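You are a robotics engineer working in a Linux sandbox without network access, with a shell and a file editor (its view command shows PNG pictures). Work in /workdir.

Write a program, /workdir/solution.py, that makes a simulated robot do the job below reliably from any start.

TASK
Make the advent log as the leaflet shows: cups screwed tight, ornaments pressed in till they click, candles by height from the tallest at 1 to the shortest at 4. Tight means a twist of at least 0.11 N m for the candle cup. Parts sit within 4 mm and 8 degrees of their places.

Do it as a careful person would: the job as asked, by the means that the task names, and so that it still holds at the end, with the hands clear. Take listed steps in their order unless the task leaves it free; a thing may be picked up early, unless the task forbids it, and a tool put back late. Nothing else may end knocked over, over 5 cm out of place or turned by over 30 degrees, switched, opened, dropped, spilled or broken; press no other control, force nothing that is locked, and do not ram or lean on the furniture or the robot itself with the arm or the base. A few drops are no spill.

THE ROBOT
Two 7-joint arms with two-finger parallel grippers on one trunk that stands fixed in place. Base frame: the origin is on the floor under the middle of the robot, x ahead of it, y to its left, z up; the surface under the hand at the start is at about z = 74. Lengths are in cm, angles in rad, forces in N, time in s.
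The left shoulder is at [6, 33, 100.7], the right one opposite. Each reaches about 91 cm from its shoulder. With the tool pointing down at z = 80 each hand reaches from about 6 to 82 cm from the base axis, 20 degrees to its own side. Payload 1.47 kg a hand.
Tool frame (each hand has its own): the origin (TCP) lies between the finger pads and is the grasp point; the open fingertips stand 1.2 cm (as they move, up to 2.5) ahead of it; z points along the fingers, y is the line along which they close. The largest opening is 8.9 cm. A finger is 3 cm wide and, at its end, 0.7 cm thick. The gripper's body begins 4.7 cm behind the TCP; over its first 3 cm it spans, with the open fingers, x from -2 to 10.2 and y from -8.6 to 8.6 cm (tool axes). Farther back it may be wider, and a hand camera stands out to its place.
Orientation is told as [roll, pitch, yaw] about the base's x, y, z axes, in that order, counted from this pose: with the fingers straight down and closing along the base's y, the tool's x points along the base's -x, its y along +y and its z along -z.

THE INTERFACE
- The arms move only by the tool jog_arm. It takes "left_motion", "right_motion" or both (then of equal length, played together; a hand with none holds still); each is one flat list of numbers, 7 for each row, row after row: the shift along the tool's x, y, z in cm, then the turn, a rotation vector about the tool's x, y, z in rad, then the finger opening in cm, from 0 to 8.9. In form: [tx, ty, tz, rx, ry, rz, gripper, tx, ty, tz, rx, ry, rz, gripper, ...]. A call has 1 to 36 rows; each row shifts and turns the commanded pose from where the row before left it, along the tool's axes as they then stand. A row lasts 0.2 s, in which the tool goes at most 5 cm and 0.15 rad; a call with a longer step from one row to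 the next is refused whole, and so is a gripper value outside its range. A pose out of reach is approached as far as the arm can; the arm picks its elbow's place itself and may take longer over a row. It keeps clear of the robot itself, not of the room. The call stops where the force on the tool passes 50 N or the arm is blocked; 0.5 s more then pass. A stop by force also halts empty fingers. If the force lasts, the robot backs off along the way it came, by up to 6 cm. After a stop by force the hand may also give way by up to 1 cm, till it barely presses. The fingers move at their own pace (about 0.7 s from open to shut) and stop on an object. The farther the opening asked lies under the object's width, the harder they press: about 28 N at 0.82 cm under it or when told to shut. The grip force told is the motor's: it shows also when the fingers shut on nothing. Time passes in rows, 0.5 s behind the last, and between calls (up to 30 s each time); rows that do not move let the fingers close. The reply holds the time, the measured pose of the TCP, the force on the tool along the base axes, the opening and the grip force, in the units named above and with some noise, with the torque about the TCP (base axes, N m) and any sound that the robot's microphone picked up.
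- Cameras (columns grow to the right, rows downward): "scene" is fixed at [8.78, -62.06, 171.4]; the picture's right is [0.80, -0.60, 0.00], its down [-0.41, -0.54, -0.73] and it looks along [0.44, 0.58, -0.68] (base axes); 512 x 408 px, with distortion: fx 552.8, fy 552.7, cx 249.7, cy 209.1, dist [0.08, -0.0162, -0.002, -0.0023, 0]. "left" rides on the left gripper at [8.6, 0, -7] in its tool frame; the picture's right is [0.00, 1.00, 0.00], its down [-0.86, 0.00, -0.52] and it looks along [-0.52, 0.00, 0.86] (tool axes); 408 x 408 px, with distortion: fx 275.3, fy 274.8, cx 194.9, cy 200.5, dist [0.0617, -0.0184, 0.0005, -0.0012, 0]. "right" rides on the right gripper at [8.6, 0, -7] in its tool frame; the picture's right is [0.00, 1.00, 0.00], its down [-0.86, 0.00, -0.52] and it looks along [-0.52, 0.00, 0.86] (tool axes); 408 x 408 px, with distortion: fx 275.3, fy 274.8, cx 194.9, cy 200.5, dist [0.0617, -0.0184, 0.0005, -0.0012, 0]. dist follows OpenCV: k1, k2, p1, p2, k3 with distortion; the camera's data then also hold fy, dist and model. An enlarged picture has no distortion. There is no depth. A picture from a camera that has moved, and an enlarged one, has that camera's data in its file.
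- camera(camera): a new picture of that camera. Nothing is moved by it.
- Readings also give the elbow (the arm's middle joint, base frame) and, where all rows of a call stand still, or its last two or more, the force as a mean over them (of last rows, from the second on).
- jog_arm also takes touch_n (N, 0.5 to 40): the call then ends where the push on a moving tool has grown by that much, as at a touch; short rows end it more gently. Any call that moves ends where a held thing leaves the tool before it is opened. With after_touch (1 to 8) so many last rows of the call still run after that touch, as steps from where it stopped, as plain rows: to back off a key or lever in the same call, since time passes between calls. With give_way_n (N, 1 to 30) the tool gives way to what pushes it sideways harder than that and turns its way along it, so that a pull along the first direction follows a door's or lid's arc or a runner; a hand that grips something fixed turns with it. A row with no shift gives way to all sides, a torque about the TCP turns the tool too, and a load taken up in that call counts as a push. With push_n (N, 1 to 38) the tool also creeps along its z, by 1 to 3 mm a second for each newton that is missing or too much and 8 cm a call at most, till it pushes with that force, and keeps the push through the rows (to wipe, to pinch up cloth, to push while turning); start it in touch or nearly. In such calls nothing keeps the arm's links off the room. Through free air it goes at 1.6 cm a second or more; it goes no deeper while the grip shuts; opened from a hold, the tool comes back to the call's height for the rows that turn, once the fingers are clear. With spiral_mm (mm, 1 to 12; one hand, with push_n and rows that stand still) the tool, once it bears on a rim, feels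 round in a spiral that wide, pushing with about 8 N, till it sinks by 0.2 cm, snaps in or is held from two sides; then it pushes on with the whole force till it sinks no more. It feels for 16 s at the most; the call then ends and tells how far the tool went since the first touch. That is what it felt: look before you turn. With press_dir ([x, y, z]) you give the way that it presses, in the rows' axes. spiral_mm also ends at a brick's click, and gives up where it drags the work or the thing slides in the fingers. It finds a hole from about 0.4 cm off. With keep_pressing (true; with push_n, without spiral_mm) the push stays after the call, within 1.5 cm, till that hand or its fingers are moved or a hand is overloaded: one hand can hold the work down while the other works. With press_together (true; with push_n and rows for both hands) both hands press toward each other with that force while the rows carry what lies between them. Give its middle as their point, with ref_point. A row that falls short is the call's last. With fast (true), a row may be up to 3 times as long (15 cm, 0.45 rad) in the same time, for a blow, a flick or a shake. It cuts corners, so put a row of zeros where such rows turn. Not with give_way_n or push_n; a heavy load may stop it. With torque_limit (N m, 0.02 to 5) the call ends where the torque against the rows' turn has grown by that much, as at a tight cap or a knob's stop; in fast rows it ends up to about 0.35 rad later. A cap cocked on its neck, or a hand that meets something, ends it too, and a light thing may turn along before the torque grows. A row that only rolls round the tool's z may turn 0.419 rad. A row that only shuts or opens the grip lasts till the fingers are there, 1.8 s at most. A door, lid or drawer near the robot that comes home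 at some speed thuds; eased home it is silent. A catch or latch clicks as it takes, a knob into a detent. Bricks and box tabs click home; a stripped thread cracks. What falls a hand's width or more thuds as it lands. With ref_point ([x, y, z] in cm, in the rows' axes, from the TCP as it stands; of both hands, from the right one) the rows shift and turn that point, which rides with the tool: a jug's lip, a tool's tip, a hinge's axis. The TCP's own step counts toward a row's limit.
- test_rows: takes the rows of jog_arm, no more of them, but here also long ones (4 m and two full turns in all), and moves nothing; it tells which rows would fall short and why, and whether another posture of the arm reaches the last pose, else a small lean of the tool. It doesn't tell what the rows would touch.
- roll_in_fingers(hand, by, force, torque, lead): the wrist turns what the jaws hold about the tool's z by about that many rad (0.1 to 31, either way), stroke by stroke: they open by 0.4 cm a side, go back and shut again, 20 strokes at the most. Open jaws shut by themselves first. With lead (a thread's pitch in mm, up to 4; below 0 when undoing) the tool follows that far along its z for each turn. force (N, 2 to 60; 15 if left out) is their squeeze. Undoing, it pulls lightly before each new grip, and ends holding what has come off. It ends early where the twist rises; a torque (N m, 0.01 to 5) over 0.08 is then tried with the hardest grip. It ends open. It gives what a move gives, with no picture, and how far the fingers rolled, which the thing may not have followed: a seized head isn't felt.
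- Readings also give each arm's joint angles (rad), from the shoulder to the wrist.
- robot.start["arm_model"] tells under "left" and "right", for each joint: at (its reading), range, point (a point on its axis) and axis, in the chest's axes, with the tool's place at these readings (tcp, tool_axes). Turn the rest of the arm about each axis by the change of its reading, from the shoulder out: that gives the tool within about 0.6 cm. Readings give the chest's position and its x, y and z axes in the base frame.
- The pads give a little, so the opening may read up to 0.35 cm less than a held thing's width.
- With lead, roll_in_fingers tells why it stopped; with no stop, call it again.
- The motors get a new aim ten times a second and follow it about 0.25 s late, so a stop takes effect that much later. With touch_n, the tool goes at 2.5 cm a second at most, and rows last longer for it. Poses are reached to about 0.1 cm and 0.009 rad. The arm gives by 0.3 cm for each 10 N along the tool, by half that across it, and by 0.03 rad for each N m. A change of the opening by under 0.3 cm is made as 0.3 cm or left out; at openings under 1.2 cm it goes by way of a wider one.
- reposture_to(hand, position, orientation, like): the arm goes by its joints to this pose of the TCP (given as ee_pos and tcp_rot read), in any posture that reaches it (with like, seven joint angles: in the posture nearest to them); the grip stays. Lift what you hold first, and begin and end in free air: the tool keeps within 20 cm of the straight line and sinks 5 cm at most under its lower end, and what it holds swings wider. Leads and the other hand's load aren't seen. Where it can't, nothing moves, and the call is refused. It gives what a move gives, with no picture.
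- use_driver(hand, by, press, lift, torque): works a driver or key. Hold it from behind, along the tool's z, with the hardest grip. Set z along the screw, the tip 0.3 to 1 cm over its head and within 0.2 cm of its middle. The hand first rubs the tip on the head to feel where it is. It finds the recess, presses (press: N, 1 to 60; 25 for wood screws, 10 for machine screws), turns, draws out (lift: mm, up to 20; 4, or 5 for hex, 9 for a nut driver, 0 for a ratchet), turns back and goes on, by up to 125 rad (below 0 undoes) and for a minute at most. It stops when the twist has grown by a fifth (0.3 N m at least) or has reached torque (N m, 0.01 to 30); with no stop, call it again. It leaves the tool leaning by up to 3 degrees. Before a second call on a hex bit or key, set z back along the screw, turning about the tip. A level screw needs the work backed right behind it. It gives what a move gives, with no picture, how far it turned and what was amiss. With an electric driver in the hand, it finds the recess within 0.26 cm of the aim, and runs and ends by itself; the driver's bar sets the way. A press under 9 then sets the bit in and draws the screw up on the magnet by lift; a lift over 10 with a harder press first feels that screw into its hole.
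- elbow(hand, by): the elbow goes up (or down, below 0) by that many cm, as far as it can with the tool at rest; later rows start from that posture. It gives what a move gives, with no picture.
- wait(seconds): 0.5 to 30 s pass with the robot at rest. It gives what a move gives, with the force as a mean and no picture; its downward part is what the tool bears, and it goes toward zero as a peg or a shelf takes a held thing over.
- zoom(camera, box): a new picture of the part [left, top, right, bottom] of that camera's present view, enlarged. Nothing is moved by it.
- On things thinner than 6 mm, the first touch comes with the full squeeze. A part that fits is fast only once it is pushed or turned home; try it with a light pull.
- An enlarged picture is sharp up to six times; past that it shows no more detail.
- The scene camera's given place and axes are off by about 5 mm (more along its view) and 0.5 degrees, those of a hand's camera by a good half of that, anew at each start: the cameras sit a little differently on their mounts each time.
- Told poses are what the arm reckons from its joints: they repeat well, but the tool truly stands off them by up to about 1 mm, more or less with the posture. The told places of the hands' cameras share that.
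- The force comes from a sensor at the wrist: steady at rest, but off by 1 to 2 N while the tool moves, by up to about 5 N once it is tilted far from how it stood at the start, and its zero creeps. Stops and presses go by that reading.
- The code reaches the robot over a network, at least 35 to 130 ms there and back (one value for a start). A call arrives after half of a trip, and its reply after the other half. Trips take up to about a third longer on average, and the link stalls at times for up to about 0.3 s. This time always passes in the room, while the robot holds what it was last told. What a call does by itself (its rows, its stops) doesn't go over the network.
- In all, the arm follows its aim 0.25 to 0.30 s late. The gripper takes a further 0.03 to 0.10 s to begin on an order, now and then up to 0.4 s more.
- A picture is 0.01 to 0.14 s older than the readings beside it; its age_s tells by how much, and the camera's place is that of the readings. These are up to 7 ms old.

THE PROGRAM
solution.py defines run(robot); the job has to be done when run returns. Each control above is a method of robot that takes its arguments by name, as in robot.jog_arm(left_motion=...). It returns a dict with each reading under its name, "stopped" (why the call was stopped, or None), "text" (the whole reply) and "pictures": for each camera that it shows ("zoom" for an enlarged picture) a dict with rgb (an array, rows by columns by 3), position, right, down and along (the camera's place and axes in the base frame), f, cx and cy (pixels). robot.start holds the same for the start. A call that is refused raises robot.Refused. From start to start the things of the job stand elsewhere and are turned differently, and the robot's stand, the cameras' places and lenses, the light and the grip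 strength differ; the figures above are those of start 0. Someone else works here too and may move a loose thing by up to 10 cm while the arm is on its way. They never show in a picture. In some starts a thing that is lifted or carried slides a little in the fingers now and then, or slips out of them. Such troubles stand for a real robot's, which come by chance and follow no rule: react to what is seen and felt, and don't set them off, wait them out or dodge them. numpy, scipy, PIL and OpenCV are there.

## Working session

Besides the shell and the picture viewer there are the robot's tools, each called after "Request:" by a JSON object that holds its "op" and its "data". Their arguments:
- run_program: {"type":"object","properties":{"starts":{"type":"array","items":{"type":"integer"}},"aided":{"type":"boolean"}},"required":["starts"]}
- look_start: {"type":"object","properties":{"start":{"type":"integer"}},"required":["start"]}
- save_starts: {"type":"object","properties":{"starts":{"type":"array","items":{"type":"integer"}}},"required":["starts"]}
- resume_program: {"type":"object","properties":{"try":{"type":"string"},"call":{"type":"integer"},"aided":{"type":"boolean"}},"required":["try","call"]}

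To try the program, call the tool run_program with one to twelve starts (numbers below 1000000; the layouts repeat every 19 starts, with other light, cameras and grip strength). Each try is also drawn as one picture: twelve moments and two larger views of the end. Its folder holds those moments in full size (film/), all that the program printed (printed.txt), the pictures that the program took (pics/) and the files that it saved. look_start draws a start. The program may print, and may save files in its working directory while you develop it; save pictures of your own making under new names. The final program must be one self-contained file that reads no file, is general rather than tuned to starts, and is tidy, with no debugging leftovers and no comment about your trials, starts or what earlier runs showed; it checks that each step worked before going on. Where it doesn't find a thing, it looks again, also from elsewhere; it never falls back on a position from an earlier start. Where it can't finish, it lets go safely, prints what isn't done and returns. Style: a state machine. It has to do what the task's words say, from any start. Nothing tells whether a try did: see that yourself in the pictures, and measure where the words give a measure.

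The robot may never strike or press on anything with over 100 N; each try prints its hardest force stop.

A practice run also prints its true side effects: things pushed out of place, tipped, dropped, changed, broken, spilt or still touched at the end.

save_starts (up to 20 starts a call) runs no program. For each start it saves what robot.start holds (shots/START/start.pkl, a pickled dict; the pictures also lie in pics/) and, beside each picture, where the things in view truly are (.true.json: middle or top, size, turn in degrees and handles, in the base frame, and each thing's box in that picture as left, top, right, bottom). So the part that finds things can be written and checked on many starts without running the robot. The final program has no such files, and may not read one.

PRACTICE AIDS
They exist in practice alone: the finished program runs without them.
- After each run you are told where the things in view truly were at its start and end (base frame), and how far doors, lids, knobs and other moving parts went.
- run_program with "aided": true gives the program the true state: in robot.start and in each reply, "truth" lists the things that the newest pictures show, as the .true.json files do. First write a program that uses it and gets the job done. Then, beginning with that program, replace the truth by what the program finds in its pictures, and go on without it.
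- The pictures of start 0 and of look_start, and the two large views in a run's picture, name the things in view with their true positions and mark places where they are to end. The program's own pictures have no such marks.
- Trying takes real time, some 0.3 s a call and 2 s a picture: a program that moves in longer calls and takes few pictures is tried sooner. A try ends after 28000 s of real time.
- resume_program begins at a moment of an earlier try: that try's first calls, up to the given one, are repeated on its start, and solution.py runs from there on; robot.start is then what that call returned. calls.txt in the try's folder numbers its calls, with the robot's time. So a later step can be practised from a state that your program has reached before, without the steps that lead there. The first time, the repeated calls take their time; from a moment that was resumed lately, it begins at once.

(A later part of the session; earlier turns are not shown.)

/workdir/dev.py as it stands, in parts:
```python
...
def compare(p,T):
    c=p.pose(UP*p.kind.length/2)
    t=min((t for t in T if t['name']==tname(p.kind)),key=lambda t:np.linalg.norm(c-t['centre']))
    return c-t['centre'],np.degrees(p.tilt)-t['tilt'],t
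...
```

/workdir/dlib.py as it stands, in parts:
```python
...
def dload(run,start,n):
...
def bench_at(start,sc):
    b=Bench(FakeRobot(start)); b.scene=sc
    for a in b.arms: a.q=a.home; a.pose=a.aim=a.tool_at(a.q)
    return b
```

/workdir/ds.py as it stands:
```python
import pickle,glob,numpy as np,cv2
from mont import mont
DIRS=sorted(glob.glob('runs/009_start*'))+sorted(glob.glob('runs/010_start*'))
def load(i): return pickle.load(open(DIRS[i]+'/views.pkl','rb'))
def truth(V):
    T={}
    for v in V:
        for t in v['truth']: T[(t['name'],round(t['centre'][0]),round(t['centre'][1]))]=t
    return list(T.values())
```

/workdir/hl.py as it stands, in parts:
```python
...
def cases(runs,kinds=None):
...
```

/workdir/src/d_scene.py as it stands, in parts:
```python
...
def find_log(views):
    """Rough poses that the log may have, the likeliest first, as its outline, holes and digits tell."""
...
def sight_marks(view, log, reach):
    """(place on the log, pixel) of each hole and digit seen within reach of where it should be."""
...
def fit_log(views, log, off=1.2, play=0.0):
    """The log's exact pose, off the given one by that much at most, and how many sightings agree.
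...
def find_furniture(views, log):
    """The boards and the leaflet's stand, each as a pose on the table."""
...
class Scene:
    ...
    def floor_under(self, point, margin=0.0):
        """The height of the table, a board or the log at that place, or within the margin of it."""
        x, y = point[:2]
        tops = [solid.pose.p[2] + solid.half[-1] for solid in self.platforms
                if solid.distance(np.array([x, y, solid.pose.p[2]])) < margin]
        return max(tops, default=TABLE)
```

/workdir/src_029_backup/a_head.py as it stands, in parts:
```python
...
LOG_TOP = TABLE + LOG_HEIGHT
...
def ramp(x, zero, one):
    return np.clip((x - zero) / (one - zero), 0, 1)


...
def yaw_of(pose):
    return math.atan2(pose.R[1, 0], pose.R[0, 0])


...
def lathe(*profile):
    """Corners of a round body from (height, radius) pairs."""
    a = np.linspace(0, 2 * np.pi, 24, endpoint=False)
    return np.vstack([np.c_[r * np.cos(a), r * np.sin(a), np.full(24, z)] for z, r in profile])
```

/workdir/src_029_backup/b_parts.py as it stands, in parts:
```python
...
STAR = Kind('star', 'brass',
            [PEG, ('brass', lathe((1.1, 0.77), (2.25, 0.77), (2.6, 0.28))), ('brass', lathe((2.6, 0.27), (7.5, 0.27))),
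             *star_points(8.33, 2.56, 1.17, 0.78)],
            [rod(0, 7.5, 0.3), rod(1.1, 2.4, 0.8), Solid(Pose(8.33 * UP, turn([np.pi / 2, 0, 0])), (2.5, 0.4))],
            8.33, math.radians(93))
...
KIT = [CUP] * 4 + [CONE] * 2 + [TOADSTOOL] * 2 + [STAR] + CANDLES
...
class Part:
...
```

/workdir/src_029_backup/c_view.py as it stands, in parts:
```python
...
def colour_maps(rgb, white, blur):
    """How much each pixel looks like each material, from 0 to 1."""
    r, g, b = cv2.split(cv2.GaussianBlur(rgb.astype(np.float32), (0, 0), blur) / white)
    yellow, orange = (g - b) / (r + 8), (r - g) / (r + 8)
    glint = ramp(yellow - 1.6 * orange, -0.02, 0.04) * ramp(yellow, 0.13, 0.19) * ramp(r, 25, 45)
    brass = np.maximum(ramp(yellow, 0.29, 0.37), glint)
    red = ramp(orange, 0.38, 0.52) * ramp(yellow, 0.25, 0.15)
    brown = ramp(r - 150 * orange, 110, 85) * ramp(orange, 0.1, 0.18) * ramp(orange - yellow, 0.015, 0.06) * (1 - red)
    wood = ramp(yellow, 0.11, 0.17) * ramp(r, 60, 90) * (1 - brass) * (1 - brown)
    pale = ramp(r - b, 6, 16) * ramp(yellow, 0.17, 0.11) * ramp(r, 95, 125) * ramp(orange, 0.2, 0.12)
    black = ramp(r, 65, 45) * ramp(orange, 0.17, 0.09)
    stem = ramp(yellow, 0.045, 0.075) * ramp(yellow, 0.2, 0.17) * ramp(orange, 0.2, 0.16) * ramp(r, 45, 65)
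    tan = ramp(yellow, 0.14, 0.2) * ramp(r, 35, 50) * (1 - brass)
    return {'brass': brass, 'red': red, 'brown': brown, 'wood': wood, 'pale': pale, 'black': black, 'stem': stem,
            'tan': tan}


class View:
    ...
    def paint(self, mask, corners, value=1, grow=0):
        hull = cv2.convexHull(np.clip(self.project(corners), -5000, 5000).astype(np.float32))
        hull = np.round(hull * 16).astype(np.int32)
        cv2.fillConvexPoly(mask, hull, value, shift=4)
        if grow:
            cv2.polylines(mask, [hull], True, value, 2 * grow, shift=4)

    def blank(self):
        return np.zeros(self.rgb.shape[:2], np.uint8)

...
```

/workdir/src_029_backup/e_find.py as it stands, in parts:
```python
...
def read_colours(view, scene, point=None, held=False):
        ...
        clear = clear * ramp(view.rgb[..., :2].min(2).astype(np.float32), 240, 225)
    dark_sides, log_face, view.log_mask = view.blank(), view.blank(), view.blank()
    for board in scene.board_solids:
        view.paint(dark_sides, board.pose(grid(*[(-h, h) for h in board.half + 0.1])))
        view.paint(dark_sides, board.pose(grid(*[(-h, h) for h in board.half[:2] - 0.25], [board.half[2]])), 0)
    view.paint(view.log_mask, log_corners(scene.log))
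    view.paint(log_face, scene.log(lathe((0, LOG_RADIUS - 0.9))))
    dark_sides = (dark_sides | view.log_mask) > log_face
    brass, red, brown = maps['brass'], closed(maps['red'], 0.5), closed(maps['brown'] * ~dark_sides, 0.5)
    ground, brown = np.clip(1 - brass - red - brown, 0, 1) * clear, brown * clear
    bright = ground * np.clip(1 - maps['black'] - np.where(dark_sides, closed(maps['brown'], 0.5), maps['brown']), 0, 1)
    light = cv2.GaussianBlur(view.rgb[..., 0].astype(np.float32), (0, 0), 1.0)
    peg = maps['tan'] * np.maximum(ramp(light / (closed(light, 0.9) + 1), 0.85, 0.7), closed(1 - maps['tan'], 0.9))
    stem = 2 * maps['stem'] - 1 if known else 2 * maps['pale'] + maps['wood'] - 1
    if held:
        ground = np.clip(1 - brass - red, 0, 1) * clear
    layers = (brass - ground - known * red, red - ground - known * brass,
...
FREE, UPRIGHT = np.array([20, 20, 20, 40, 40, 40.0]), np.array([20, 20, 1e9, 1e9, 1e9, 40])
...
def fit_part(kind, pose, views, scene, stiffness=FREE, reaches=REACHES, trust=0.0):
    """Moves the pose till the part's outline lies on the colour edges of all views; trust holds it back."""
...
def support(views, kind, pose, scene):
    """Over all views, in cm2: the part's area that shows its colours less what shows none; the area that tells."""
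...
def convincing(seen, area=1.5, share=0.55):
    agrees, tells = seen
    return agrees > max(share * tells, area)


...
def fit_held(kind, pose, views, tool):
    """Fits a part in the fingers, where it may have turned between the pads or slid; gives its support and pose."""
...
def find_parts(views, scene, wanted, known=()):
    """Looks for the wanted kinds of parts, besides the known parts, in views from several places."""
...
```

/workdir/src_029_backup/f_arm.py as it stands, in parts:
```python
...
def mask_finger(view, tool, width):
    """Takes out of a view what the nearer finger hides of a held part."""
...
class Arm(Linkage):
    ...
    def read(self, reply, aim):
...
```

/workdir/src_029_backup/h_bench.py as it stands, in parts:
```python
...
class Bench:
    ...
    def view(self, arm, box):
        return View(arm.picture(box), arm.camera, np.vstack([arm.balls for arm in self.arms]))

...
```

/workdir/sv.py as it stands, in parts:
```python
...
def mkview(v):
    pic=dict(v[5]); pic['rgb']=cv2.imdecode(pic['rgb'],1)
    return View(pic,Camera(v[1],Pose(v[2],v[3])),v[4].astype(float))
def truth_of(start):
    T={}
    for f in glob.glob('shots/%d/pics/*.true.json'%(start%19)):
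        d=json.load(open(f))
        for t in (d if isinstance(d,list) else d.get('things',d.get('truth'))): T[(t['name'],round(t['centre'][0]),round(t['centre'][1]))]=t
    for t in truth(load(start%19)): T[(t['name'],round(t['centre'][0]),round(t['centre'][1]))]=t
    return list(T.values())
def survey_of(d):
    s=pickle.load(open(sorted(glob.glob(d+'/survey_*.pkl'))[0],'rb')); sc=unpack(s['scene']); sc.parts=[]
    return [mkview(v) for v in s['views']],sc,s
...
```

View /tmp/o.png

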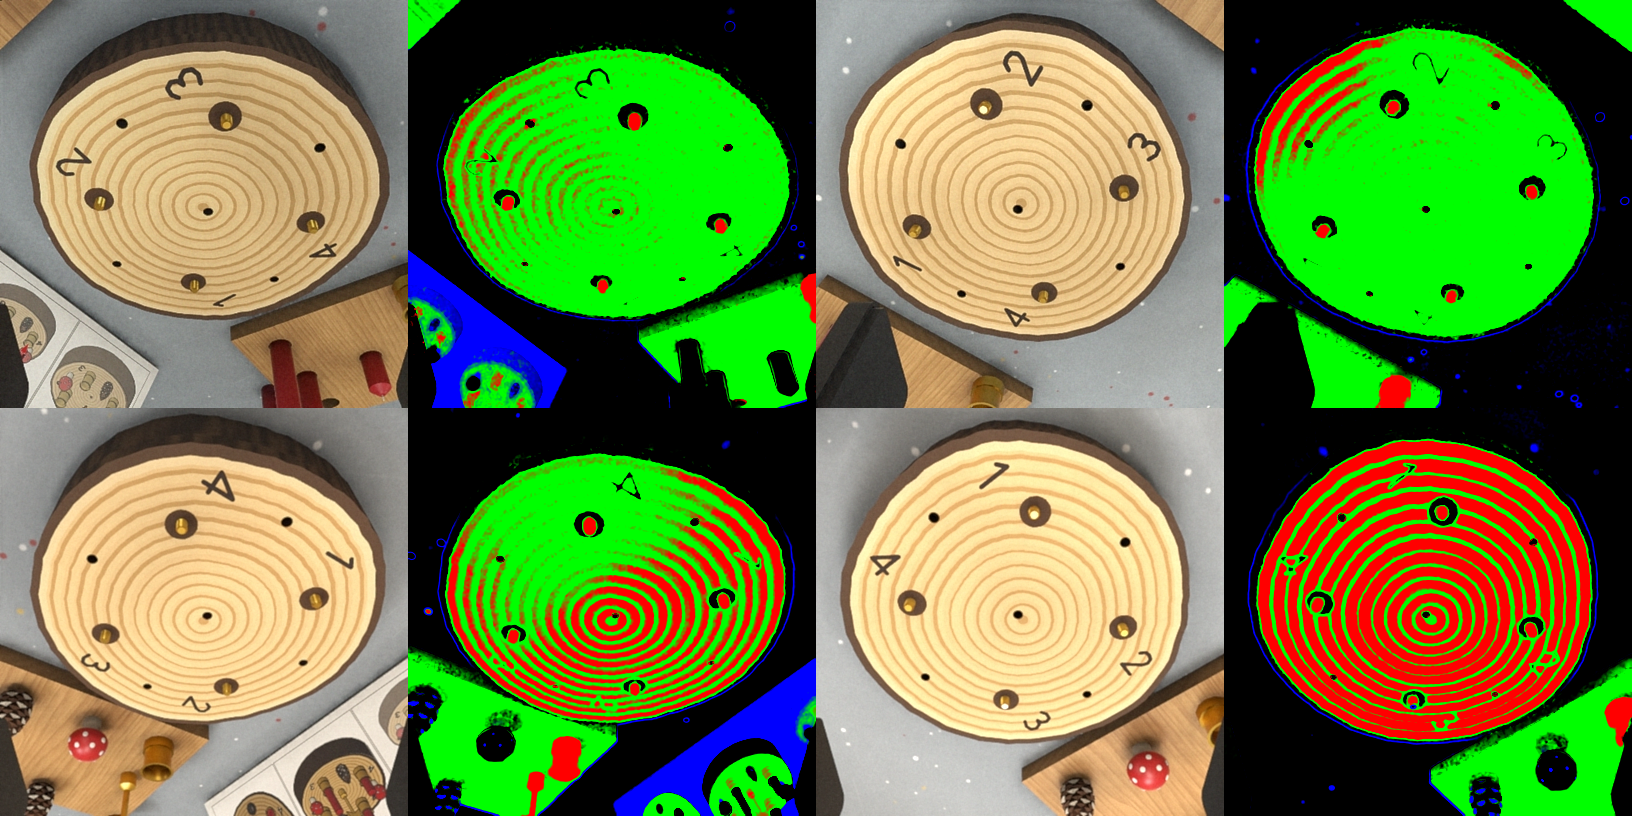

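```bash
cd /workdir && cat hl.py t32.py sv.py dbg.py dev.py; for r in 019 020 021 023 026; do echo $r $(ls runs/${r}_start*/d*.pkl 2>/dev/null | wc -l); done; nproc
```

```text
from dlib import *
import re
def cases(runs,kinds=None):
  for run in runs:
    for d in sorted(glob.glob('runs/%03d_start*'%run)):
        st=int(d.split('start')[1]); L=open(d+'/dbg.txt').read()
        for f in sorted(glob.glob(d+'/d*_inhand_*.jpg')):
            if kinds and not any(x in f for x in kinds): continue
            n=int(os.path.basename(f)[1:4]); r=dload(run,st,n)
            if not r: continue
            k,poses,V,sc,T=r; b=bench_at(st%19,sc)
            tool=V[0].told@CAMERA_ON_TOOL.inverse(); dd=pickle.load(open(d+'/d%03d.pkl'%n,'rb'))
            if 'tools' in dd: tool=min((Pose(*x) for x in dd['tools']),key=lambda x:np.linalg.norm(x.p-tool.p))
            w=float(re.findall(r' w ([\d.]+)',L[:L.rindex('ALIGN',0,L.index('inhand d%d '%n))])[-1])
            yield (run,st,n),k,poses,V,b,T,tool,w
from hl import *
runs=[int(x) for x in sys.argv[1].split(',')]; kinds=sys.argv[2].split(',') if len(sys.argv)>2 else None
R=[]
for id,k,poses,V,b,T,tool,w in cases(runs,kinds):
    part=Part(k,poses[0]); t0=time.time()
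    for v in V: mask_finger(b.read(v,part,held=True),tool,w)
    seen,pose=fit_held(k,poses[0],V,tool)
    e,a,t=compare(Part(k,pose),T); e0,a0,_=compare(part,T); R.append((k.family,np.linalg.norm(e[:2]),abs(e[2]),abs(a),seen[0]/seen[1]))
    if not convincing(seen,3.0) or np.linalg.norm(e[:2])>.18 or abs(e[2])>.25 or abs(a)>4.5:
        print(id,k.name,len(V),seen.round(1),'err',e.round(2),'%.0f'%a,' prior',e0.round(2),'%.0f'%a0,'true',t['tilt'],'%.1fs'%(time.time()-t0))
    cv2.imwrite('/tmp/h_%d_%d.png'%id[1:],np.hstack([cv2.resize(draw(v,[Part(k,pose)]),(300,300)) for v in V[:2]]))
for f in sorted({r[0] for r in R}):
    a=np.array([r[1:] for r in R if r[0]==f]); print(f,len(a),'median',np.median(a,0),'mean',a.mean(0),'min share',a[:,3].min().round(2))
from dlib import *
import re
def mkview(v):
    pic=dict(v[5]); pic['rgb']=cv2.imdecode(pic['rgb'],1)
    return View(pic,Camera(v[1],Pose(v[2],v[3])),v[4].astype(float))
def truth_of(start):
    T={}
    for f in glob.glob('shots/%d/pics/*.true.json'%(start%19)):
        d=json.load(open(f))
        for t in (d if isinstance(d,list) else d.get('things',d.get('truth'))): T[(t['name'],round(t['centre'][0]),round(t['centre'][1]))]=t
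    for t in truth(load(start%19)): T[(t['name'],round(t['centre'][0]),round(t['centre'][1]))]=t
    return list(T.values())
def survey_of(d):
    s=pickle.load(open(sorted(glob.glob(d+'/survey_*.pkl'))[0],'rb')); sc=unpack(s['scene']); sc.parts=[]
    return [mkview(v) for v in s['views']],sc,s
if __name__=='__main__':
  for d in sys.argv[1:]:
    start=int(d.split('start')[1].strip('/')); V,sc,s=survey_of(d); T=truth_of(start); t0=time.time()
    P=find_parts(V,sc,KIT)
    print(d,len(P),'boards',len(sc.boards),'%.1f s'%(time.time()-t0))
    for p in P:
        e,a,t=compare(p,T)
        if abs(e).max()>.25 or abs(a)>6: print('   ',p.kind.name,t['centre'],t['tilt'],e,round(a))


# ======================= DEV ONLY =======================
import time as _time, pickle as _pk, traceback as _tb
np.set_printoptions(precision=2, suppress=True, linewidth=200)
_LOG = open('dbg.txt', 'w')
def D(*a):
    print(*a, file=_LOG); _LOG.flush()
_S = {'t': 0, 'truth': {}, 'n': 0, 'calls': 0, 'job': None}
_TN = {'cup': 'candle cup', 'cone': 'frosted cone', 'toadstool': 'wooden toadstool', 'star': 'star pick'}
def _err(kind, pose):
    T = [t for t in _S.get('last') or [] if t['name'] == _TN.get(kind.name, kind.name)]
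    c = pose(UP * kind.length / 2)
    if not T: return 'c %s tilt %.1f' % (c, np.degrees(angle_between(pose.axis, UP)))
    t = min(T, key=lambda t: np.linalg.norm(c - t['centre']))
    return 'c %s err %s tilt %.1f true %s' % (c, c - t['centre'], np.degrees(angle_between(pose.axis, UP)), t.get('tilt'))
def _draw(tag, views, kind, poses):
    ims = []
    for v in views:
        im = np.ascontiguousarray(v.rgb[..., ::-1])
        for pose, col in zip(poses, ((255, 128, 0), (0, 255, 0))):
            if pose is None: continue
            for _, P, _ in outline(v, visible_pieces(kind, pose, None)):
                for u in v.project(P): cv2.circle(im, (int(np.clip(u[0], -99, 999) * 16), int(np.clip(u[1], -99, 999) * 16)), 20, col, -1, cv2.LINE_AA, 4)
        ims.append(cv2.resize(im, (360, 360), interpolation=cv2.INTER_AREA))
    _S['n'] += 1
    sc = _S['job'].scene
    _pk.dump(dict(kind=kind.name, poses=[q and (q.p, q.R) for q in poses], truth=_S.get('last'), scene=_pack(sc), views=[_pv(v) for v in views], tools=[(a.pose.p, a.pose.R) for a in _S['job'].bench.arms]), open('d%03d.pkl' % _S['n'], 'wb'))
    cv2.imwrite('d%03d_%s_%s.jpg' % (_S['n'], tag, kind.name.replace(' ', '')), np.hstack(ims))
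    return _S['n']
def _pv(v): return (v.call, v.camera.white, v.camera.mount.p, v.camera.mount.R, v.robot_balls.astype(np.float32), dict(position=v.told.p, right=v.told.R[:, 0], down=v.told.R[:, 1], along=v.told.R[:, 2], f=v.f, cx=v.centre[0], cy=v.centre[1], rgb=cv2.imencode('.png', v.rgb)[1]))
def _pack(sc): return ((sc.log.p, sc.log.R), [(b.p, b.R) for b in sc.boards], (sc.leaflet.p, sc.leaflet.R), [(p.kind.name, p.pose.p, p.pose.R) for p in sc.parts])
_vinit = View.__init__
def _vi(self, *a): _vinit(self, *a); self.call = _S['calls']
View.__init__ = _vi
class _Spy:
    def __init__(s, robot): s.r = robot; s.start = robot.start; s.Refused = robot.Refused
    def __getattr__(s, name):
        def call(**k):
            try: r = getattr(s.r, name)(**k); _S['calls'] += 1
            except s.Refused as e:
                D('  REFUSED', name, k.get('hand'), np.array(k.get('like', [])), str(e)[:150]); raise
            if r.get('truth'): _S['last'] = r['truth']
            if name != 'zoom':
                _S['t'] = r['time']; h = k.get('hand') or ('left' if 'left_motion' in k else 'right')
                o = {a: b for a, b in k.items() if a not in ('left_motion', 'right_motion', 'hand', 'like', 'position', 'orientation', 'press_dir', 'ref_point')}
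                ex = [l for l in r['text'].split('\n') if l.startswith('heard') or 'went since' in l]
                D('      #%d %.0f %s %s' % (_S['calls'], r['time'], name[:3], h[0]), o or '', r[h + '_ee_pos'], np.degrees(r[h + '_tcp_rot']).round(), 'F', r[h + '_wrist_force'], 'Tz', r[h + '_ft_torque'][2], 'w', r[h + '_width'], ('q', np.array(r[h + '_joint angles'])) if name[:3] == 'rep' else '', (r['stopped'] or '').split(';')[0].replace('the force on the tool changed by as much as was asked', 'TOUCH').replace('the torque grew by the amount asked', 'TORQUE').replace(' hand)', ')'), ex or '')
            return r
        return call
def _wrap_state(name):
    f = getattr(Job, name)
    @functools.wraps(f)
    def g(self):
        D('%s t=%.0f cpu=%.0f' % (name.upper(), _S['t'], _time.process_time()))
        try: nxt = f(self)
        except Exception as e:
            D('  !!', name, repr(e))
            if not isinstance(e, Trouble): D(_tb.format_exc())
            raise
        sc = self.scene
        if name == 'survey':
            D('  log', sc.log.p, np.degrees(yaw_of(sc.log)).round(1), 'boards', len(sc.boards), 'leaflet', sc.leaflet.p, 'parts', len(sc.parts), [(a.camera.mount.p, rotvec_of(a.camera.mount.R) * 57) for a in self.bench.arms])
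            for p in sc.parts: D('   ', p.kind.name, p.middle, round(np.degrees(p.tilt)))
        if name in ('survey', 'choose'):
            _pk.dump(_pack(sc), open('scene_%04d.pkl' % _S['t'], 'wb'))
        if name == 'choose' and nxt and nxt.__name__ == 'approach':
            b = self.transfer; H = b.pick.holds; gl = b.goal; p = b.part
            D('  PLAN', p.kind.name, p.middle.round(), round(np.degrees(p.tilt)), b.pick.arm.hand, '->', 'SLOT' if gl.slot else 'hole' if gl.depth else 'up' if gl.pose.axis[2] > .9 else 'lie', gl.pose.p.round(1), 'lean', round(np.degrees(H.lean[b.take[0]])), 'w', H.width[b.take[0]], 'hold', H.p[b.take[0], 0], 'cost %.1f = %.1f %.1f %.1f' % (b.cost, H.cost[b.take], b.pick.cost[b.take], b.place.cost[b.put]))
        if STOP(self, name, nxt): return None
        return nxt
    setattr(Job, name, g)
for _n in ('survey', 'choose', 'approach', 'grasp', 'carry', 'align', 'lower', 'release', 'screw', 'press', 'nudge', 'inspect', 'recover', 'give_up', 'finish'):
    if hasattr(Job, _n): _wrap_state(_n)
_confirm, _examine, _fit_held, _fit_log, _find_parts = Bench.confirm, Bench.examine, fit_held, fit_log, find_parts
def _c(self, part, views):
    pose = _confirm(self, part, views)
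    n = _draw('confirm', views, part.kind, [part.pose, pose])
    D('  confirm d%d' % n, part.kind.name, *(('moved', pose.p - part.pose.p, _err(part.kind, pose), support(views, part.kind, pose, self.scene)) if pose else ('NONE', support(views, part.kind, part.pose, self.scene))))
    return pose
def _e(self, part):
    old = part.pose
    try: _examine(self, part)
    except Trouble:
        if _S.get('bp'): D('  examine FAILED d%d' % _draw('examfail', _S['bp'][0], part.kind, [old, _S['bp'][1][1]]), _S['bp'][1][0])
        raise
    D('  examine d%d' % _draw('examine', part.views, part.kind, [old, part.pose]), part.kind.name, _err(part.kind, part.pose), support(part.views, part.kind, part.pose, self.scene))
_best_pose = best_pose
def best_pose(kind, guesses, views, scene):
    r = _best_pose(kind, guesses, views, scene); _S['bp'] = (views, r); return r
def fit_held(kind, pose, views, tool):
    seen, new = _fit_held(kind, pose, views, tool)
    D('  inhand d%d' % _draw('inhand', views, kind, [pose, new]), kind.name, 'foot moved', new.p - pose.p, 'axis', np.degrees(new.axis[:2]), 'yaw %.1f' % np.degrees(yaw_of(new) - yaw_of(pose)), _err(kind, new), seen)
    return seen, new
def fit_log(views, log, *a, **k):
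    new, n = _fit_log(views, log, *a, **k)
    D('  log n', n, 'moved', new.p - log.p, '%.2f' % np.degrees(yaw_of(new) - yaw_of(log)))
    return new, n
_look = Bench.look_round
def _l(self, *a):
    w, q = _look(self, *a); _S['wholes'] = w; return w, q
Bench.look_round = _l
def find_parts(views, scene, wanted, known=()):
    _pk.dump(dict(scene=_pack(scene), views=[_pv(v) for v in views], wholes=[_pv(v) for v in _S['wholes']], wanted=[k.name for k in wanted]), open('survey_%04d.pkl' % _S['t'], 'wb'))
    return _find_parts(views, scene, wanted, known)
Bench.confirm, Bench.examine = _c, _e
def STOP(job, name, nxt): return job.troubles >= 9
def run(robot):
    _S['job'] = Job(_Spy(robot)); _S['job'].run()
    print('t %.0f cpu %.0f' % (_S['t'], _time.process_time()))
import sys,glob,pickle,time
exec(''.join(open(f).read() for f in sorted(glob.glob(__import__('os').environ.get('SRC','/workdir/src')+'/*.py'))))
from ds import load,truth,mont
DEBUG=0
np.set_printoptions(precision=3,suppress=True,linewidth=170)
def dataset(i):
    V=load(i); cams={h:Camera() for h in HANDS}
    for h in HANDS: cams[h].balance([v['rgb'] for v in V if v['hand']==h and v['tag']==('wide',0)])
    out=[]
    for v in V:
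        balls=np.zeros((0,4))
        if 'hand_balls' in globals():
            b=hand_balls(v['w']); T=tool_pose(v['pos'],v['rot']); balls=np.c_[T(b[:,:3]),b[:,3]]
        w=View(v,cams[v['hand']],balls); w.tag=v['tag']; w.hand=v['hand']; w.raw=v; out.append(w)
    return out,cams,truth(V)
def setup(i):
    W,cams,T=dataset(i); sc=Scene()
    log=find_log([w for w in W if w.tag[0]=='log'])[0]
    sc.log,n=fit_log([w for w in W if w.tag[0] in('log','tile')],log,play=0.3)
    sc.boards,sc.leaflet=find_furniture([w for w in W if w.tag[0]=='wide'],sc.log)
    return W,cams,T,sc
def tname(k): return {'cup':'candle cup','cone':'frosted cone','toadstool':'wooden toadstool','star':'star pick'}.get(k.name,k.name)
def compare(p,T):
    c=p.pose(UP*p.kind.length/2)
    t=min((t for t in T if t['name']==tname(p.kind)),key=lambda t:np.linalg.norm(c-t['centre']))
    return c-t['centre'],np.degrees(p.tilt)-t['tilt'],t
def draw(view,parts,scale=1):
    im=cv2.resize(view.rgb[...,::-1],None,fx=scale,fy=scale)
    for p in parts:
        if view.shows(p.middle,3):
            for col,P,n in outline(view,visible_pieces(p.kind,p.pose,None)):
                for u in (view.project(P)+.5)*scale-.5: cv2.circle(im,(int(round(u[0]*16)),int(round(u[1]*16))),14,(0,255,0),-1,cv2.LINE_AA,4)
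    return im
def scene_of(i):
    l,b,f,P=pickle.load(open('/workdir/v/scenes.pkl','rb'))[i]; K={k.name:k for k in KIT}
    return Scene(Pose(*l),l[0][1]+58,[Pose(*x) for x in b],Pose(*f),[Part(K[n],Pose(p,R)) for n,p,R in P])
class FakeRobot:
    Refused=KeyError
    def __init__(s,i): s.start=pickle.load(open('/workdir/shots/%d/start.pkl'%i,'rb'))
019 878
020 497
021 902
023 906
026 587
2
```

```bash
cd /workdir && cat > t68.py <<'E'
# survey under extra gain: python3 t68.py GAIN(or 'top:260') dirs...
from sv import *
def regain(V,gain):
    for v in V: v.rgb=np.clip(v.rgb*np.float32(gain),0,255).astype(np.uint8)
gains=[float(g) for g in sys.argv[1].split(',')]
for d in sys.argv[2:]:
  for gain in gains:
    start=int(d.split('start')[1].strip('/')); V,sc,s=survey_of(d); W=[mkview(v) for v in s['wholes']]; T=truth_of(start); regain(V+W,gain)
    g=find_log(V[:24]); close=V[24:28]
    if not g: print(start,gain,'NO LOG'); continue
    log=max(g,key=lambda log:sum(len(sight_marks(v,log,1.2)) for v in close)); log,n=fit_log(V,log)
    b,l=find_furniture(W,log)
    m=close[0].blank(); close[0].paint(m,sc.log(lathe((0,8))))
    out='%d g%.2f G%d first %.1f log %.2f %.1f n %d boards %s leaflet %s'%(start,gain,np.median(close[0].rgb[m>0][:,1]),np.linalg.norm(g[0].p-sc.log.p),np.linalg.norm(log.p-sc.log.p),np.degrees(yaw_of(log)-yaw_of(sc.log)),n,[round(min(np.linalg.norm(x.p-y.p) for y in sc.boards),1) for x in b],l and ((l.p-sc.leaflet.p)[:2].round(1),round(np.degrees(yaw_of(l)-yaw_of(sc.leaflet)),1)))
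    P=find_parts(V,sc,KIT); bad=[]
    for p in P:
        e,a,t=compare(p,T)
        if abs(e).max()>.4 or abs(a)>10: bad.append((p.kind.name,np.linalg.norm(e).round(1),round(a)))
    print(out.replace('np.float64',''),'parts',len(P),str(bad).replace('np.float64',''),flush=True)
E
(python3 t68.py 1,1.2,1.35 runs/026_start{303,304,310,317} > /tmp/a.txt 2>&1 &  python3 t68.py 1,1.2,1.35 runs/026_start{318,320,321,323} > /tmp/b.txt 2>&1; wait); cat /tmp/a.txt /tmp/b.txt
```

```text
303 g1.00 G190 first 0.0 log 0.00 0.0 n 65 boards [(0.0), (0.0)] leaflet (array([0., 0.]), (0.0)) parts 13 []
303 g1.20 G228 first 0.1 log 0.00 0.0 n 63 boards [(0.0), (0.0)] leaflet (array([0., 0.]), (0.0)) parts 13 []
303 g1.35 G255 first 0.1 log 0.00 -0.0 n 63 boards [(0.0), (0.0)] leaflet (array([0., 0.]), (-0.5)) parts 13 [('star', (28.2), 91)]
304 g1.00 G195 first 0.1 log 0.00 0.0 n 61 boards [(0.0), (0.0)] leaflet (array([0., 0.]), (0.0)) parts 13 []
304 g1.20 G234 first 0.1 log 0.00 -0.0 n 61 boards [(0.0), (0.0)] leaflet (array([0., 0.]), (0.0)) parts 13 []
304 g1.35 G255 first 0.1 log 0.00 -0.0 n 53 boards [(0.0), (0.0)] leaflet (array([0., 0.]), (0.0)) parts 13 [('star', (25.5), 93), ('cup', (14.3), 84), ('cup', (13.6), 0), ('cup', (14.0), 0)]
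310 g1.00 G227 first 0.0 log 0.00 -0.0 n 60 boards [(0.0), (0.0)] leaflet (array([0., 0.]), (0.0)) parts 13 []
310 g1.20 G255 first 0.0 log 0.00 -0.0 n 60 boards [(0.0), (0.0)] leaflet (array([0., 0.]), (0.0)) parts 13 []
310 g1.35 G255 first 0.0 log 0.00 -0.0 n 60 boards [(0.0), (0.0)] leaflet (array([0. , 0.2]), (0.0)) parts 13 []
317 g1.00 G212 first 0.0 log 0.00 0.0 n 66 boards [(0.0), (0.0)] leaflet (array([0., 0.]), (0.0)) parts 13 []
317 g1.20 G254 first 0.0 log 0.00 0.0 n 66 boards [(0.0), (0.0)] leaflet (array([0., 0.]), (0.0)) parts 13 [('star', (30.6), -1), ('cup', (21.4), -39)]
317 g1.35 G255 first 0.0 log 0.00 0.0 n 66 boards [(0.0), (0.0)] leaflet (array([0., 0.]), (0.0)) parts 13 [('star', (39.7), -2), ('cup', (22.8), -39), ('cup', (13.1), -39)]
318 g1.00 G193 first 0.0 log 0.00 0.0 n 64 boards [(0.0), (0.0)] leaflet (array([0., 0.]), (0.0)) parts 13 []
318 g1.20 G231 first 0.0 log 0.00 0.0 n 56 boards [(0.0), (0.0)] leaflet (array([0., 0.]), (0.0)) parts 13 [('star', (23.0), 95), ('cup', (17.1), 0), ('cup', (13.2), 0)]
318 g1.35 G255 first 0.0 log 0.00 -0.0 n 50 boards [(0.0), (0.0)] leaflet (array([-0.2,  0. ]), (0.0)) parts 13 [('star', (24.5), 94), ('cup', (10.4), -25)]
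320 g1.00 G212 first 0.1 log 0.00 -0.0 n 64 boards [(0.0), (0.0)] leaflet (array([0., 0.]), (0.0)) parts 13 []
320 g1.20 G254 first 0.1 log 0.00 -0.0 n 64 boards [(0.0), (0.0)] leaflet (array([0., 0.]), (0.0)) parts 13 []
320 g1.35 G255 first 0.1 log 0.00 -0.0 n 64 boards [(0.0), (0.0)] leaflet (array([0. , 0.1]), (0.0)) parts 13 [('star', (12.8), 2), ('cup', (19.7), 43)]
321 g1.00 G198 first 0.1 log 0.00 0.0 n 64 boards [(0.0), (0.0)] leaflet (array([0., 0.]), (0.0)) parts 13 []
321 g1.20 G237 first 0.1 log 0.00 0.0 n 64 boards [(0.0), (0.0)] leaflet (array([-0.2,  0. ]), (0.0)) parts 13 [('cup', (18.9), -89), ('star', (22.6), 85)]
321 g1.35 G255 first 0.1 log 0.00 0.0 n 59 boards [(0.0), (0.0)] leaflet (array([-0.2,  0. ]), (-0.5)) parts 13 [('star', (26.9), 79), ('cup', (22.2), -5), ('cup', (18.5), -2), ('cup', (17.6), -89), ('cup', (19.1), 0)]
323 g1.00 G192 first 0.0 log 0.00 -0.0 n 61 boards [(0.0), (0.0)] leaflet (array([0., 0.]), (0.0)) parts 13 []
323 g1.20 G230 first 0.0 log 0.00 -0.0 n 58 boards [(0.0), (0.0)] leaflet (array([-0.1,  0. ]), (0.0)) parts 13 []
323 g1.35 G255 first 0.0 log 0.00 -0.0 n 51 boards [(0.0), (0.0)] leaflet (array([-0.1,  0. ]), (0.0)) parts 13 [('star', (21.7), 91)]
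```

```bash
cd /workdir && for v in 1 2 3; do rm -rf /tmp/srcV$v; cp -r src /tmp/srcV$v; done; rm -rf /tmp/srcV0; cp -r src /tmp/srcV0
python3 - <<'E'
def sub(p,a,b):
    s=open(p).read(); assert s.count(a)==1,(p,a); open(p,'w').write(s.replace(a,b))
for v in (1,2):
    sub('/tmp/srcV%d/c_view.py'%v,"'tan': tan}","'tan': tan, 'glare': (brass - ramp(yellow, 0.29, 0.37))%s}"%(''if v==1 else ' * ramp(r, 205, 235)'))
    sub('/tmp/srcV%d/e_find.py'%v,"brass, red, brown = maps['brass'],","brass, red, brown = maps['brass'] - maps['glare'] * view.log_mask,")
sub('/tmp/srcV3/c_view.py',"* ramp(r, 25, 45)\n","* ramp(r, 25, 45) * ramp(r, 235, 205)\n")
E
cat > t69.py <<'E'
# in-hand and confirm of brass parts under gain
from hl import *
runs=[int(x) for x in sys.argv[1].split(',')]; gains=[float(g) for g in sys.argv[2].split(',')]; kinds=sys.argv[3].split(',')
def regain(V,gain):
    for v in V: v.rgb=np.clip(v.rgb*np.float32(gain),0,255).astype(np.uint8)
def show(tag,R):
    for f in sorted({r[0] for r in R}):
        a=np.array([r[1:] for r in R if r[0]==f]); print(tag,f,len(a),'xy mean %.3f p95 %.2f max %.2f | tilt mean %.1f max %.0f | share med %.2f p5 %.2f min %.2f | fails %d'%(a[:,0].mean(),np.percentile(a[:,0],95),a[:,0].max(),a[:,1].mean(),a[:,1].max(),np.median(a[:,2]),np.percentile(a[:,2],5),a[:,2].min(),a[:,3].sum()),flush=True)
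for gain in gains:
    R=[]
    for id,k,poses,V,b,T,tool,w in cases(runs,kinds):
        part=Part(k,poses[0]); regain(V,gain)
        for v in V: mask_finger(b.read(v,part,held=True),tool,w)
        seen,pose=fit_held(k,poses[0],V,tool); e,a,t=compare(Part(k,pose),T)
        R.append((k.family,np.linalg.norm(e[:2]),abs(a),seen[0]/seen[1],not convincing(seen,3.0,.4)))
    show('g%.2f held'%gain,R); R=[]
    for run in runs:
        for d in sorted(glob.glob('runs/%03d_start*'%run)):
            st=int(d.split('start')[1]); b=None
            for f in sorted(glob.glob(d+'/d*_confirm_*.jpg')):
                if not any(x in f for x in kinds): continue
                k,poses,V,sc,T=dload(run,st,int(os.path.basename(f)[1:4]))
                if poses[1] is None or sc.floor_under(poses[0].p)!=LOG_TOP: continue
                b=b or bench_at(st%19,sc); b.scene=sc; regain(V,gain)
                part=min(sc.parts,key=lambda p:np.linalg.norm(p.pose.p-poses[0].p))
                for v in V: b.read(v,part)
                pose=fit_part(k,poses[0],V,sc,UPRIGHT); seen=support(V,k,pose,sc)
                try: e,a,t=compare(Part(k,pose),T)
                except ValueError: continue
                R.append((k.family,np.linalg.norm(e[:2]),abs(np.degrees(yaw_of(pose)-yaw_of(poses[1])))*(k is STAR),seen[0]/seen[1],not convincing(seen,share=.3)))
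    show('g%.2f conf'%gain,R)
E
time (for v in 0 2; do SRC=/tmp/srcV$v python3 t69.py 26 1,1.25 cup,star > /tmp/v$v.txt 2>&1; done & for v in 1 3; do SRC=/tmp/srcV$v python3 t69.py 26 1,1.25 cup,star > /tmp/v$v.txt 2>&1; done; wait); tail -n 20 /tmp/v[0-3].txt
```

```text
==> /tmp/v0.txt <==
g1.00 held candle 42 xy mean 0.083 p95 0.16 max 0.20 | tilt mean 0.8 max 3 | share med 0.83 p5 0.76 min 0.72 | fails 0
g1.00 held cone 20 xy mean 0.060 p95 0.12 max 0.15 | tilt mean 0.8 max 2 | share med 0.89 p5 0.85 min 0.85 | fails 0
g1.00 held cup 40 xy mean 0.075 p95 0.16 max 0.21 | tilt mean 0.5 max 1 | share med 0.82 p5 0.70 min 0.66 | fails 0
g1.00 held star 8 xy mean 0.055 p95 0.11 max 0.11 | tilt mean 0.4 max 1 | share med 0.84 p5 0.78 min 0.78 | fails 0
g1.00 held toadstool 22 xy mean 0.075 p95 0.16 max 0.18 | tilt mean 0.9 max 2 | share med 0.81 p5 0.76 min 0.70 | fails 0
g1.00 conf candle 65 xy mean 0.105 p95 0.19 max 0.28 | tilt mean 0.0 max 0 | share med 0.95 p5 0.89 min 0.86 | fails 0
g1.00 conf cone 53 xy mean 0.110 p95 0.19 max 1.48 | tilt mean 0.0 max 0 | share med 0.92 p5 0.62 min 0.56 | fails 0
g1.00 conf cup 96 xy mean 0.081 p95 0.15 max 0.20 | tilt mean 0.0 max 0 | share med 0.98 p5 0.77 min 0.62 | fails 0
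g1.00 conf star 24 xy mean 0.076 p95 0.12 max 0.26 | tilt mean 0.0 max 0 | share med 0.96 p5 0.89 min 0.87 | fails 0
g1.00 conf toadstool 48 xy mean 0.088 p95 0.21 max 0.31 | tilt mean 0.0 max 0 | share med 0.94 p5 0.80 min 0.79 | fails 0
g1.25 held candle 42 xy mean 0.082 p95 0.15 max 0.20 | tilt mean 0.8 max 3 | share med 0.84 p5 0.77 min 0.73 | fails 0
g1.25 held cone 20 xy mean 0.063 p95 0.13 max 0.15 | tilt mean 0.9 max 2 | share med 0.89 p5 0.86 min 0.86 | fails 0
g1.25 held cup 40 xy mean 0.073 p95 0.15 max 0.22 | tilt mean 0.5 max 1 | share med 0.85 p5 0.74 min 0.70 | fails 0
g1.25 held star 8 xy mean 0.057 p95 0.11 max 0.11 | tilt mean 0.4 max 1 | share med 0.85 p5 0.79 min 0.79 | fails 0
g1.25 held toadstool 22 xy mean 0.073 p95 0.15 max 0.16 | tilt mean 0.9 max 2 | share med 0.82 p5 0.79 min 0.74 | fails 0
g1.25 conf candle 65 xy mean 0.108 p95 0.22 max 0.41 | tilt mean 0.0 max 0 | share med 0.92 p5 0.85 min 0.82 | fails 0
g1.25 conf cone 53 xy mean 0.115 p95 0.19 max 1.44 | tilt mean 0.0 max 0 | share med 0.92 p5 0.61 min 0.57 | fails 0
g1.25 conf cup 96 xy mean 0.081 p95 0.15 max 0.20 | tilt mean 0.0 max 0 | share med 0.98 p5 0.80 min 0.56 | fails 0
g1.25 conf star 24 xy mean 0.074 p95 0.12 max 0.25 | tilt mean 0.2 max 1 | share med 0.96 p5 0.91 min 0.88 | fails 0
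g1.25 conf toadstool 48 xy mean 0.092 p95 0.22 max 0.32 | tilt mean 0.0 max 0 | share med 0.92 p5 0.76 min 0.75 | fails 0

==> /tmp/v1.txt <==
g1.00 held candle 42 xy mean 0.083 p95 0.16 max 0.20 | tilt mean 0.8 max 3 | share med 0.83 p5 0.76 min 0.72 | fails 0
g1.00 held cone 20 xy mean 0.060 p95 0.12 max 0.15 | tilt mean 0.8 max 2 | share med 0.89 p5 0.85 min 0.85 | fails 0
g1.00 held cup 40 xy mean 0.075 p95 0.16 max 0.21 | tilt mean 0.5 max 1 | share med 0.82 p5 0.70 min 0.66 | fails 0
g1.00 held star 8 xy mean 0.055 p95 0.11 max 0.11 | tilt mean 0.4 max 1 | share med 0.84 p5 0.78 min 0.78 | fails 0
g1.00 held toadstool 22 xy mean 0.074 p95 0.16 max 0.18 | tilt mean 0.9 max 2 | share med 0.81 p5 0.76 min 0.70 | fails 0
g1.00 conf candle 65 xy mean 0.105 p95 0.19 max 0.28 | tilt mean 0.0 max 0 | share med 0.95 p5 0.89 min 0.86 | fails 0
g1.00 conf cone 53 xy mean 0.110 p95 0.19 max 1.48 | tilt mean 0.0 max 0 | share med 0.92 p5 0.62 min 0.56 | fails 0
g1.00 conf cup 96 xy mean 0.082 p95 0.15 max 0.21 | tilt mean 0.0 max 0 | share med 0.97 p5 0.72 min 0.53 | fails 0
g1.00 conf star 24 xy mean 0.076 p95 0.12 max 0.26 | tilt mean 0.1 max 1 | share med 0.96 p5 0.87 min 0.86 | fails 0
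g1.00 conf toadstool 48 xy mean 0.088 p95 0.21 max 0.31 | tilt mean 0.0 max 0 | share med 0.94 p5 0.80 min 0.79 | fails 0
g1.25 held candle 42 xy mean 0.082 p95 0.15 max 0.20 | tilt mean 0.8 max 3 | share med 0.84 p5 0.77 min 0.73 | fails 0
g1.25 held cone 20 xy mean 0.063 p95 0.12 max 0.15 | tilt mean 0.8 max 2 | share med 0.89 p5 0.86 min 0.86 | fails 0
g1.25 held cup 40 xy mean 0.074 p95 0.16 max 0.20 | tilt mean 0.5 max 1 | share med 0.84 p5 0.73 min 0.69 | fails 0
g1.25 held star 8 xy mean 0.055 p95 0.11 max 0.12 | tilt mean 0.4 max 1 | share med 0.85 p5 0.80 min 0.79 | fails 0
g1.25 held toadstool 22 xy mean 0.076 p95 0.16 max 0.17 | tilt mean 0.9 max 3 | share med 0.82 p5 0.79 min 0.73 | fails 0
g1.25 conf candle 65 xy mean 0.108 p95 0.22 max 0.41 | tilt mean 0.0 max 0 | share med 0.92 p5 0.85 min 0.81 | fails 0
g1.25 conf cone 53 xy mean 0.114 p95 0.19 max 1.44 | tilt mean 0.0 max 0 | share med 0.92 p5 0.61 min 0.57 | fails 0
g1.25 conf cup 96 xy mean 0.081 p95 0.15 max 0.22 | tilt mean 0.0 max 0 | share med 0.98 p5 0.77 min 0.52 | fails 0
g1.25 conf star 24 xy mean 0.075 p95 0.12 max 0.25 | tilt mean 0.2 max 1 | share med 0.96 p5 0.89 min 0.87 | fails 0
g1.25 conf toadstool 48 xy mean 0.092 p95 0.22 max 0.32 | tilt mean 0.0 max 0 | share med 0.92 p5 0.76 min 0.75 | fails 0

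==> /tmp/v2.txt <==
g1.00 held candle 42 xy mean 0.083 p95 0.16 max 0.20 | tilt mean 0.8 max 3 | share med 0.83 p5 0.76 min 0.72 | fails 0
g1.00 held cone 20 xy mean 0.060 p95 0.12 max 0.15 | tilt mean 0.8 max 2 | share med 0.89 p5 0.85 min 0.85 | fails 0
g1.00 held cup 40 xy mean 0.075 p95 0.16 max 0.21 | tilt mean 0.5 max 1 | share med 0.82 p5 0.70 min 0.66 | fails 0
g1.00 held star 8 xy mean 0.055 p95 0.11 max 0.11 | tilt mean 0.4 max 1 | share med 0.84 p5 0.78 min 0.78 | fails 0
g1.00 held toadstool 22 xy mean 0.074 p95 0.16 max 0.18 | tilt mean 0.9 max 2 | share med 0.81 p5 0.76 min 0.70 | fails 0
g1.00 conf candle 65 xy mean 0.105 p95 0.19 max 0.28 | tilt mean 0.0 max 0 | share med 0.95 p5 0.89 min 0.86 | fails 0
g1.00 conf cone 53 xy mean 0.110 p95 0.19 max 1.48 | tilt mean 0.0 max 0 | share med 0.92 p5 0.62 min 0.56 | fails 0
g1.00 conf cup 96 xy mean 0.082 p95 0.15 max 0.21 | tilt mean 0.0 max 0 | share med 0.97 p5 0.75 min 0.57 | fails 0
g1.00 conf star 24 xy mean 0.076 p95 0.13 max 0.26 | tilt mean 0.1 max 1 | share med 0.96 p5 0.89 min 0.87 | fails 0
g1.00 conf toadstool 48 xy mean 0.088 p95 0.21 max 0.31 | tilt mean 0.0 max 0 | share med 0.94 p5 0.80 min 0.79 | fails 0
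g1.25 held candle 42 xy mean 0.082 p95 0.15 max 0.20 | tilt mean 0.8 max 3 | share med 0.84 p5 0.77 min 0.73 | fails 0
g1.25 held cone 20 xy mean 0.062 p95 0.12 max 0.15 | tilt mean 0.8 max 2 | share med 0.89 p5 0.86 min 0.86 | fails 0
g1.25 held cup 40 xy mean 0.073 p95 0.15 max 0.21 | tilt mean 0.5 max 1 | share med 0.85 p5 0.74 min 0.69 | fails 0
g1.25 held star 8 xy mean 0.055 p95 0.11 max 0.12 | tilt mean 0.4 max 1 | share med 0.85 p5 0.80 min 0.79 | fails 0
g1.25 held toadstool 22 xy mean 0.075 p95 0.16 max 0.17 | tilt mean 0.9 max 3 | share med 0.82 p5 0.79 min 0.73 | fails 0
g1.25 conf candle 65 xy mean 0.108 p95 0.22 max 0.41 | tilt mean 0.0 max 0 | share med 0.92 p5 0.85 min 0.81 | fails 0
g1.25 conf cone 53 xy mean 0.115 p95 0.19 max 1.44 | tilt mean 0.0 max 0 | share med 0.92 p5 0.61 min 0.56 | fails 0
g1.25 conf cup 96 xy mean 0.082 p95 0.15 max 0.22 | tilt mean 0.0 max 0 | share med 0.98 p5 0.78 min 0.52 | fails 0
g1.25 conf star 24 xy mean 0.075 p95 0.12 max 0.25 | tilt mean 0.2 max 1 | share med 0.96 p5 0.89 min 0.87 | fails 0
g1.25 conf toadstool 48 xy mean 0.091 p95 0.22 max 0.32 | tilt mean 0.0 max 0 | share med 0.92 p5 0.76 min 0.75 | fails 0

==> /tmp/v3.txt <==
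g1.00 held candle 42 xy mean 0.083 p95 0.16 max 0.20 | tilt mean 0.8 max 3 | share med 0.83 p5 0.76 min 0.72 | fails 0
g1.00 held cone 20 xy mean 0.060 p95 0.12 max 0.15 | tilt mean 0.8 max 2 | share med 0.89 p5 0.85 min 0.85 | fails 0
g1.00 held cup 40 xy mean 0.075 p95 0.16 max 0.21 | tilt mean 0.5 max 1 | share med 0.82 p5 0.70 min 0.66 | fails 0
g1.00 held star 8 xy mean 0.055 p95 0.11 max 0.11 | tilt mean 0.4 max 1 | share med 0.84 p5 0.78 min 0.78 | fails 0
g1.00 held toadstool 22 xy mean 0.074 p95 0.16 max 0.18 | tilt mean 0.9 max 2 | share med 0.81 p5 0.76 min 0.70 | fails 0
g1.00 conf candle 65 xy mean 0.105 p95 0.19 max 0.28 | tilt mean 0.0 max 0 | share med 0.95 p5 0.89 min 0.86 | fails 0
g1.00 conf cone 53 xy mean 0.110 p95 0.19 max 1.48 | tilt mean 0.0 max 0 | share med 0.92 p5 0.62 min 0.56 | fails 0
g1.00 conf cup 96 xy mean 0.082 p95 0.15 max 0.21 | tilt mean 0.0 max 0 | share med 0.97 p5 0.75 min 0.57 | fails 0
g1.00 conf star 24 xy mean 0.076 p95 0.12 max 0.26 | tilt mean 0.1 max 1 | share med 0.96 p5 0.89 min 0.87 | fails 0
g1.00 conf toadstool 48 xy mean 0.088 p95 0.21 max 0.31 | tilt mean 0.0 max 0 | share med 0.94 p5 0.80 min 0.79 | fails 0
g1.25 held candle 42 xy mean 0.083 p95 0.15 max 0.20 | tilt mean 0.8 max 3 | share med 0.84 p5 0.77 min 0.73 | fails 0
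g1.25 held cone 20 xy mean 0.062 p95 0.13 max 0.15 | tilt mean 0.8 max 2 | share med 0.89 p5 0.86 min 0.86 | fails 0
g1.25 held cup 40 xy mean 0.074 p95 0.15 max 0.21 | tilt mean 0.5 max 1 | share med 0.84 p5 0.74 min 0.69 | fails 0
g1.25 held star 8 xy mean 0.054 p95 0.11 max 0.11 | tilt mean 0.4 max 1 | share med 0.85 p5 0.79 min 0.79 | fails 0
g1.25 held toadstool 22 xy mean 0.075 p95 0.16 max 0.17 | tilt mean 0.9 max 2 | share med 0.82 p5 0.79 min 0.73 | fails 0
g1.25 conf candle 65 xy mean 0.108 p95 0.22 max 0.41 | tilt mean 0.0 max 0 | share med 0.92 p5 0.85 min 0.81 | fails 0
g1.25 conf cone 53 xy mean 0.115 p95 0.19 max 1.44 | tilt mean 0.0 max 0 | share med 0.92 p5 0.61 min 0.56 | fails 0
g1.25 conf cup 96 xy mean 0.082 p95 0.15 max 0.22 | tilt mean 0.0 max 0 | share med 0.98 p5 0.78 min 0.52 | fails 0
g1.25 conf star 24 xy mean 0.075 p95 0.12 max 0.25 | tilt mean 0.2 max 1 | share med 0.96 p5 0.89 min 0.87 | fails 0
g1.25 conf toadstool 48 xy mean 0.091 p95 0.22 max 0.32 | tilt mean 0.0 max 0 | share med 0.92 p5 0.76 min 0.75 | fails 0
real	7m6.712s
user	13m56.117s
sys	0m5.523s
```

```bash
cd /workdir && time (SRC=/tmp/srcV1 python3 t68.py 1,1.2,1.35 runs/026_start* > /tmp/a.txt 2>&1 &  SRC=/tmp/srcV3 python3 t68.py 1,1.2,1.35 runs/026_start* > /tmp/b.txt 2>&1; wait); for f in a b; do echo $f; sed 's/first.*parts/parts/' /tmp/$f.txt | paste - - - ; done; grep -h "confirm.*cone" runs/026_start*/dbg.txt | awk '{print}' | grep -E "err \[ ?-?(1\.|0\.[6-9])|err \[[^]]* -?1\.[0-9]* [^]]*\]" | cut -c1-220 | head
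```

```text
a
303 g1.00 G190 parts 13 []	303 g1.20 G228 parts 13 []	303 g1.35 G255 parts 13 []
304 g1.00 G195 parts 13 []	304 g1.20 G234 parts 13 []	304 g1.35 G255 parts 13 []
310 g1.00 G227 parts 13 []	310 g1.20 G255 parts 13 []	310 g1.35 G255 parts 13 []
317 g1.00 G212 parts 13 []	317 g1.20 G254 parts 13 []	317 g1.35 G255 parts 13 []
318 g1.00 G193 parts 13 []	318 g1.20 G231 parts 13 []	318 g1.35 G255 parts 13 [('star', (4.5), 94)]
320 g1.00 G212 parts 13 []	320 g1.20 G254 parts 13 []	320 g1.35 G255 parts 13 []
321 g1.00 G198 parts 13 []	321 g1.20 G237 parts 13 []	321 g1.35 G255 parts 13 []
323 g1.00 G192 parts 13 []	323 g1.20 G230 parts 13 []	323 g1.35 G255 parts 13 []
b
303 g1.00 G190 parts 13 []	303 g1.20 G228 parts 13 []	303 g1.35 G255 parts 13 []
304 g1.00 G195 parts 13 []	304 g1.20 G234 parts 13 []	304 g1.35 G255 parts 13 []
310 g1.00 G227 parts 13 []	310 g1.20 G255 parts 13 []	310 g1.35 G255 parts 12 []
317 g1.00 G212 parts 13 []	317 g1.20 G254 parts 13 []	317 g1.35 G255 parts 13 []
318 g1.00 G193 parts 13 []	318 g1.20 G231 parts 13 []	318 g1.35 G255 parts 12 []
320 g1.00 G212 parts 13 []	320 g1.20 G254 parts 13 []	320 g1.35 G255 parts 13 []
321 g1.00 G198 parts 13 []	321 g1.20 G237 parts 13 []	321 g1.35 G255 parts 12 []
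323 g1.00 G192 parts 13 []	323 g1.20 G230 parts 13 []	323 g1.35 G255 parts 13 []
  confirm d27 cone moved [ 1.14 -1.07 -0.  ] c [53.03 -8.07 80.23] err [ 1.03 -1.07 -0.07] tilt 0.0 true 0 [9.14 9.44]
real	9m27.580s
user	17m4.010s
sys	0m2.943s
```

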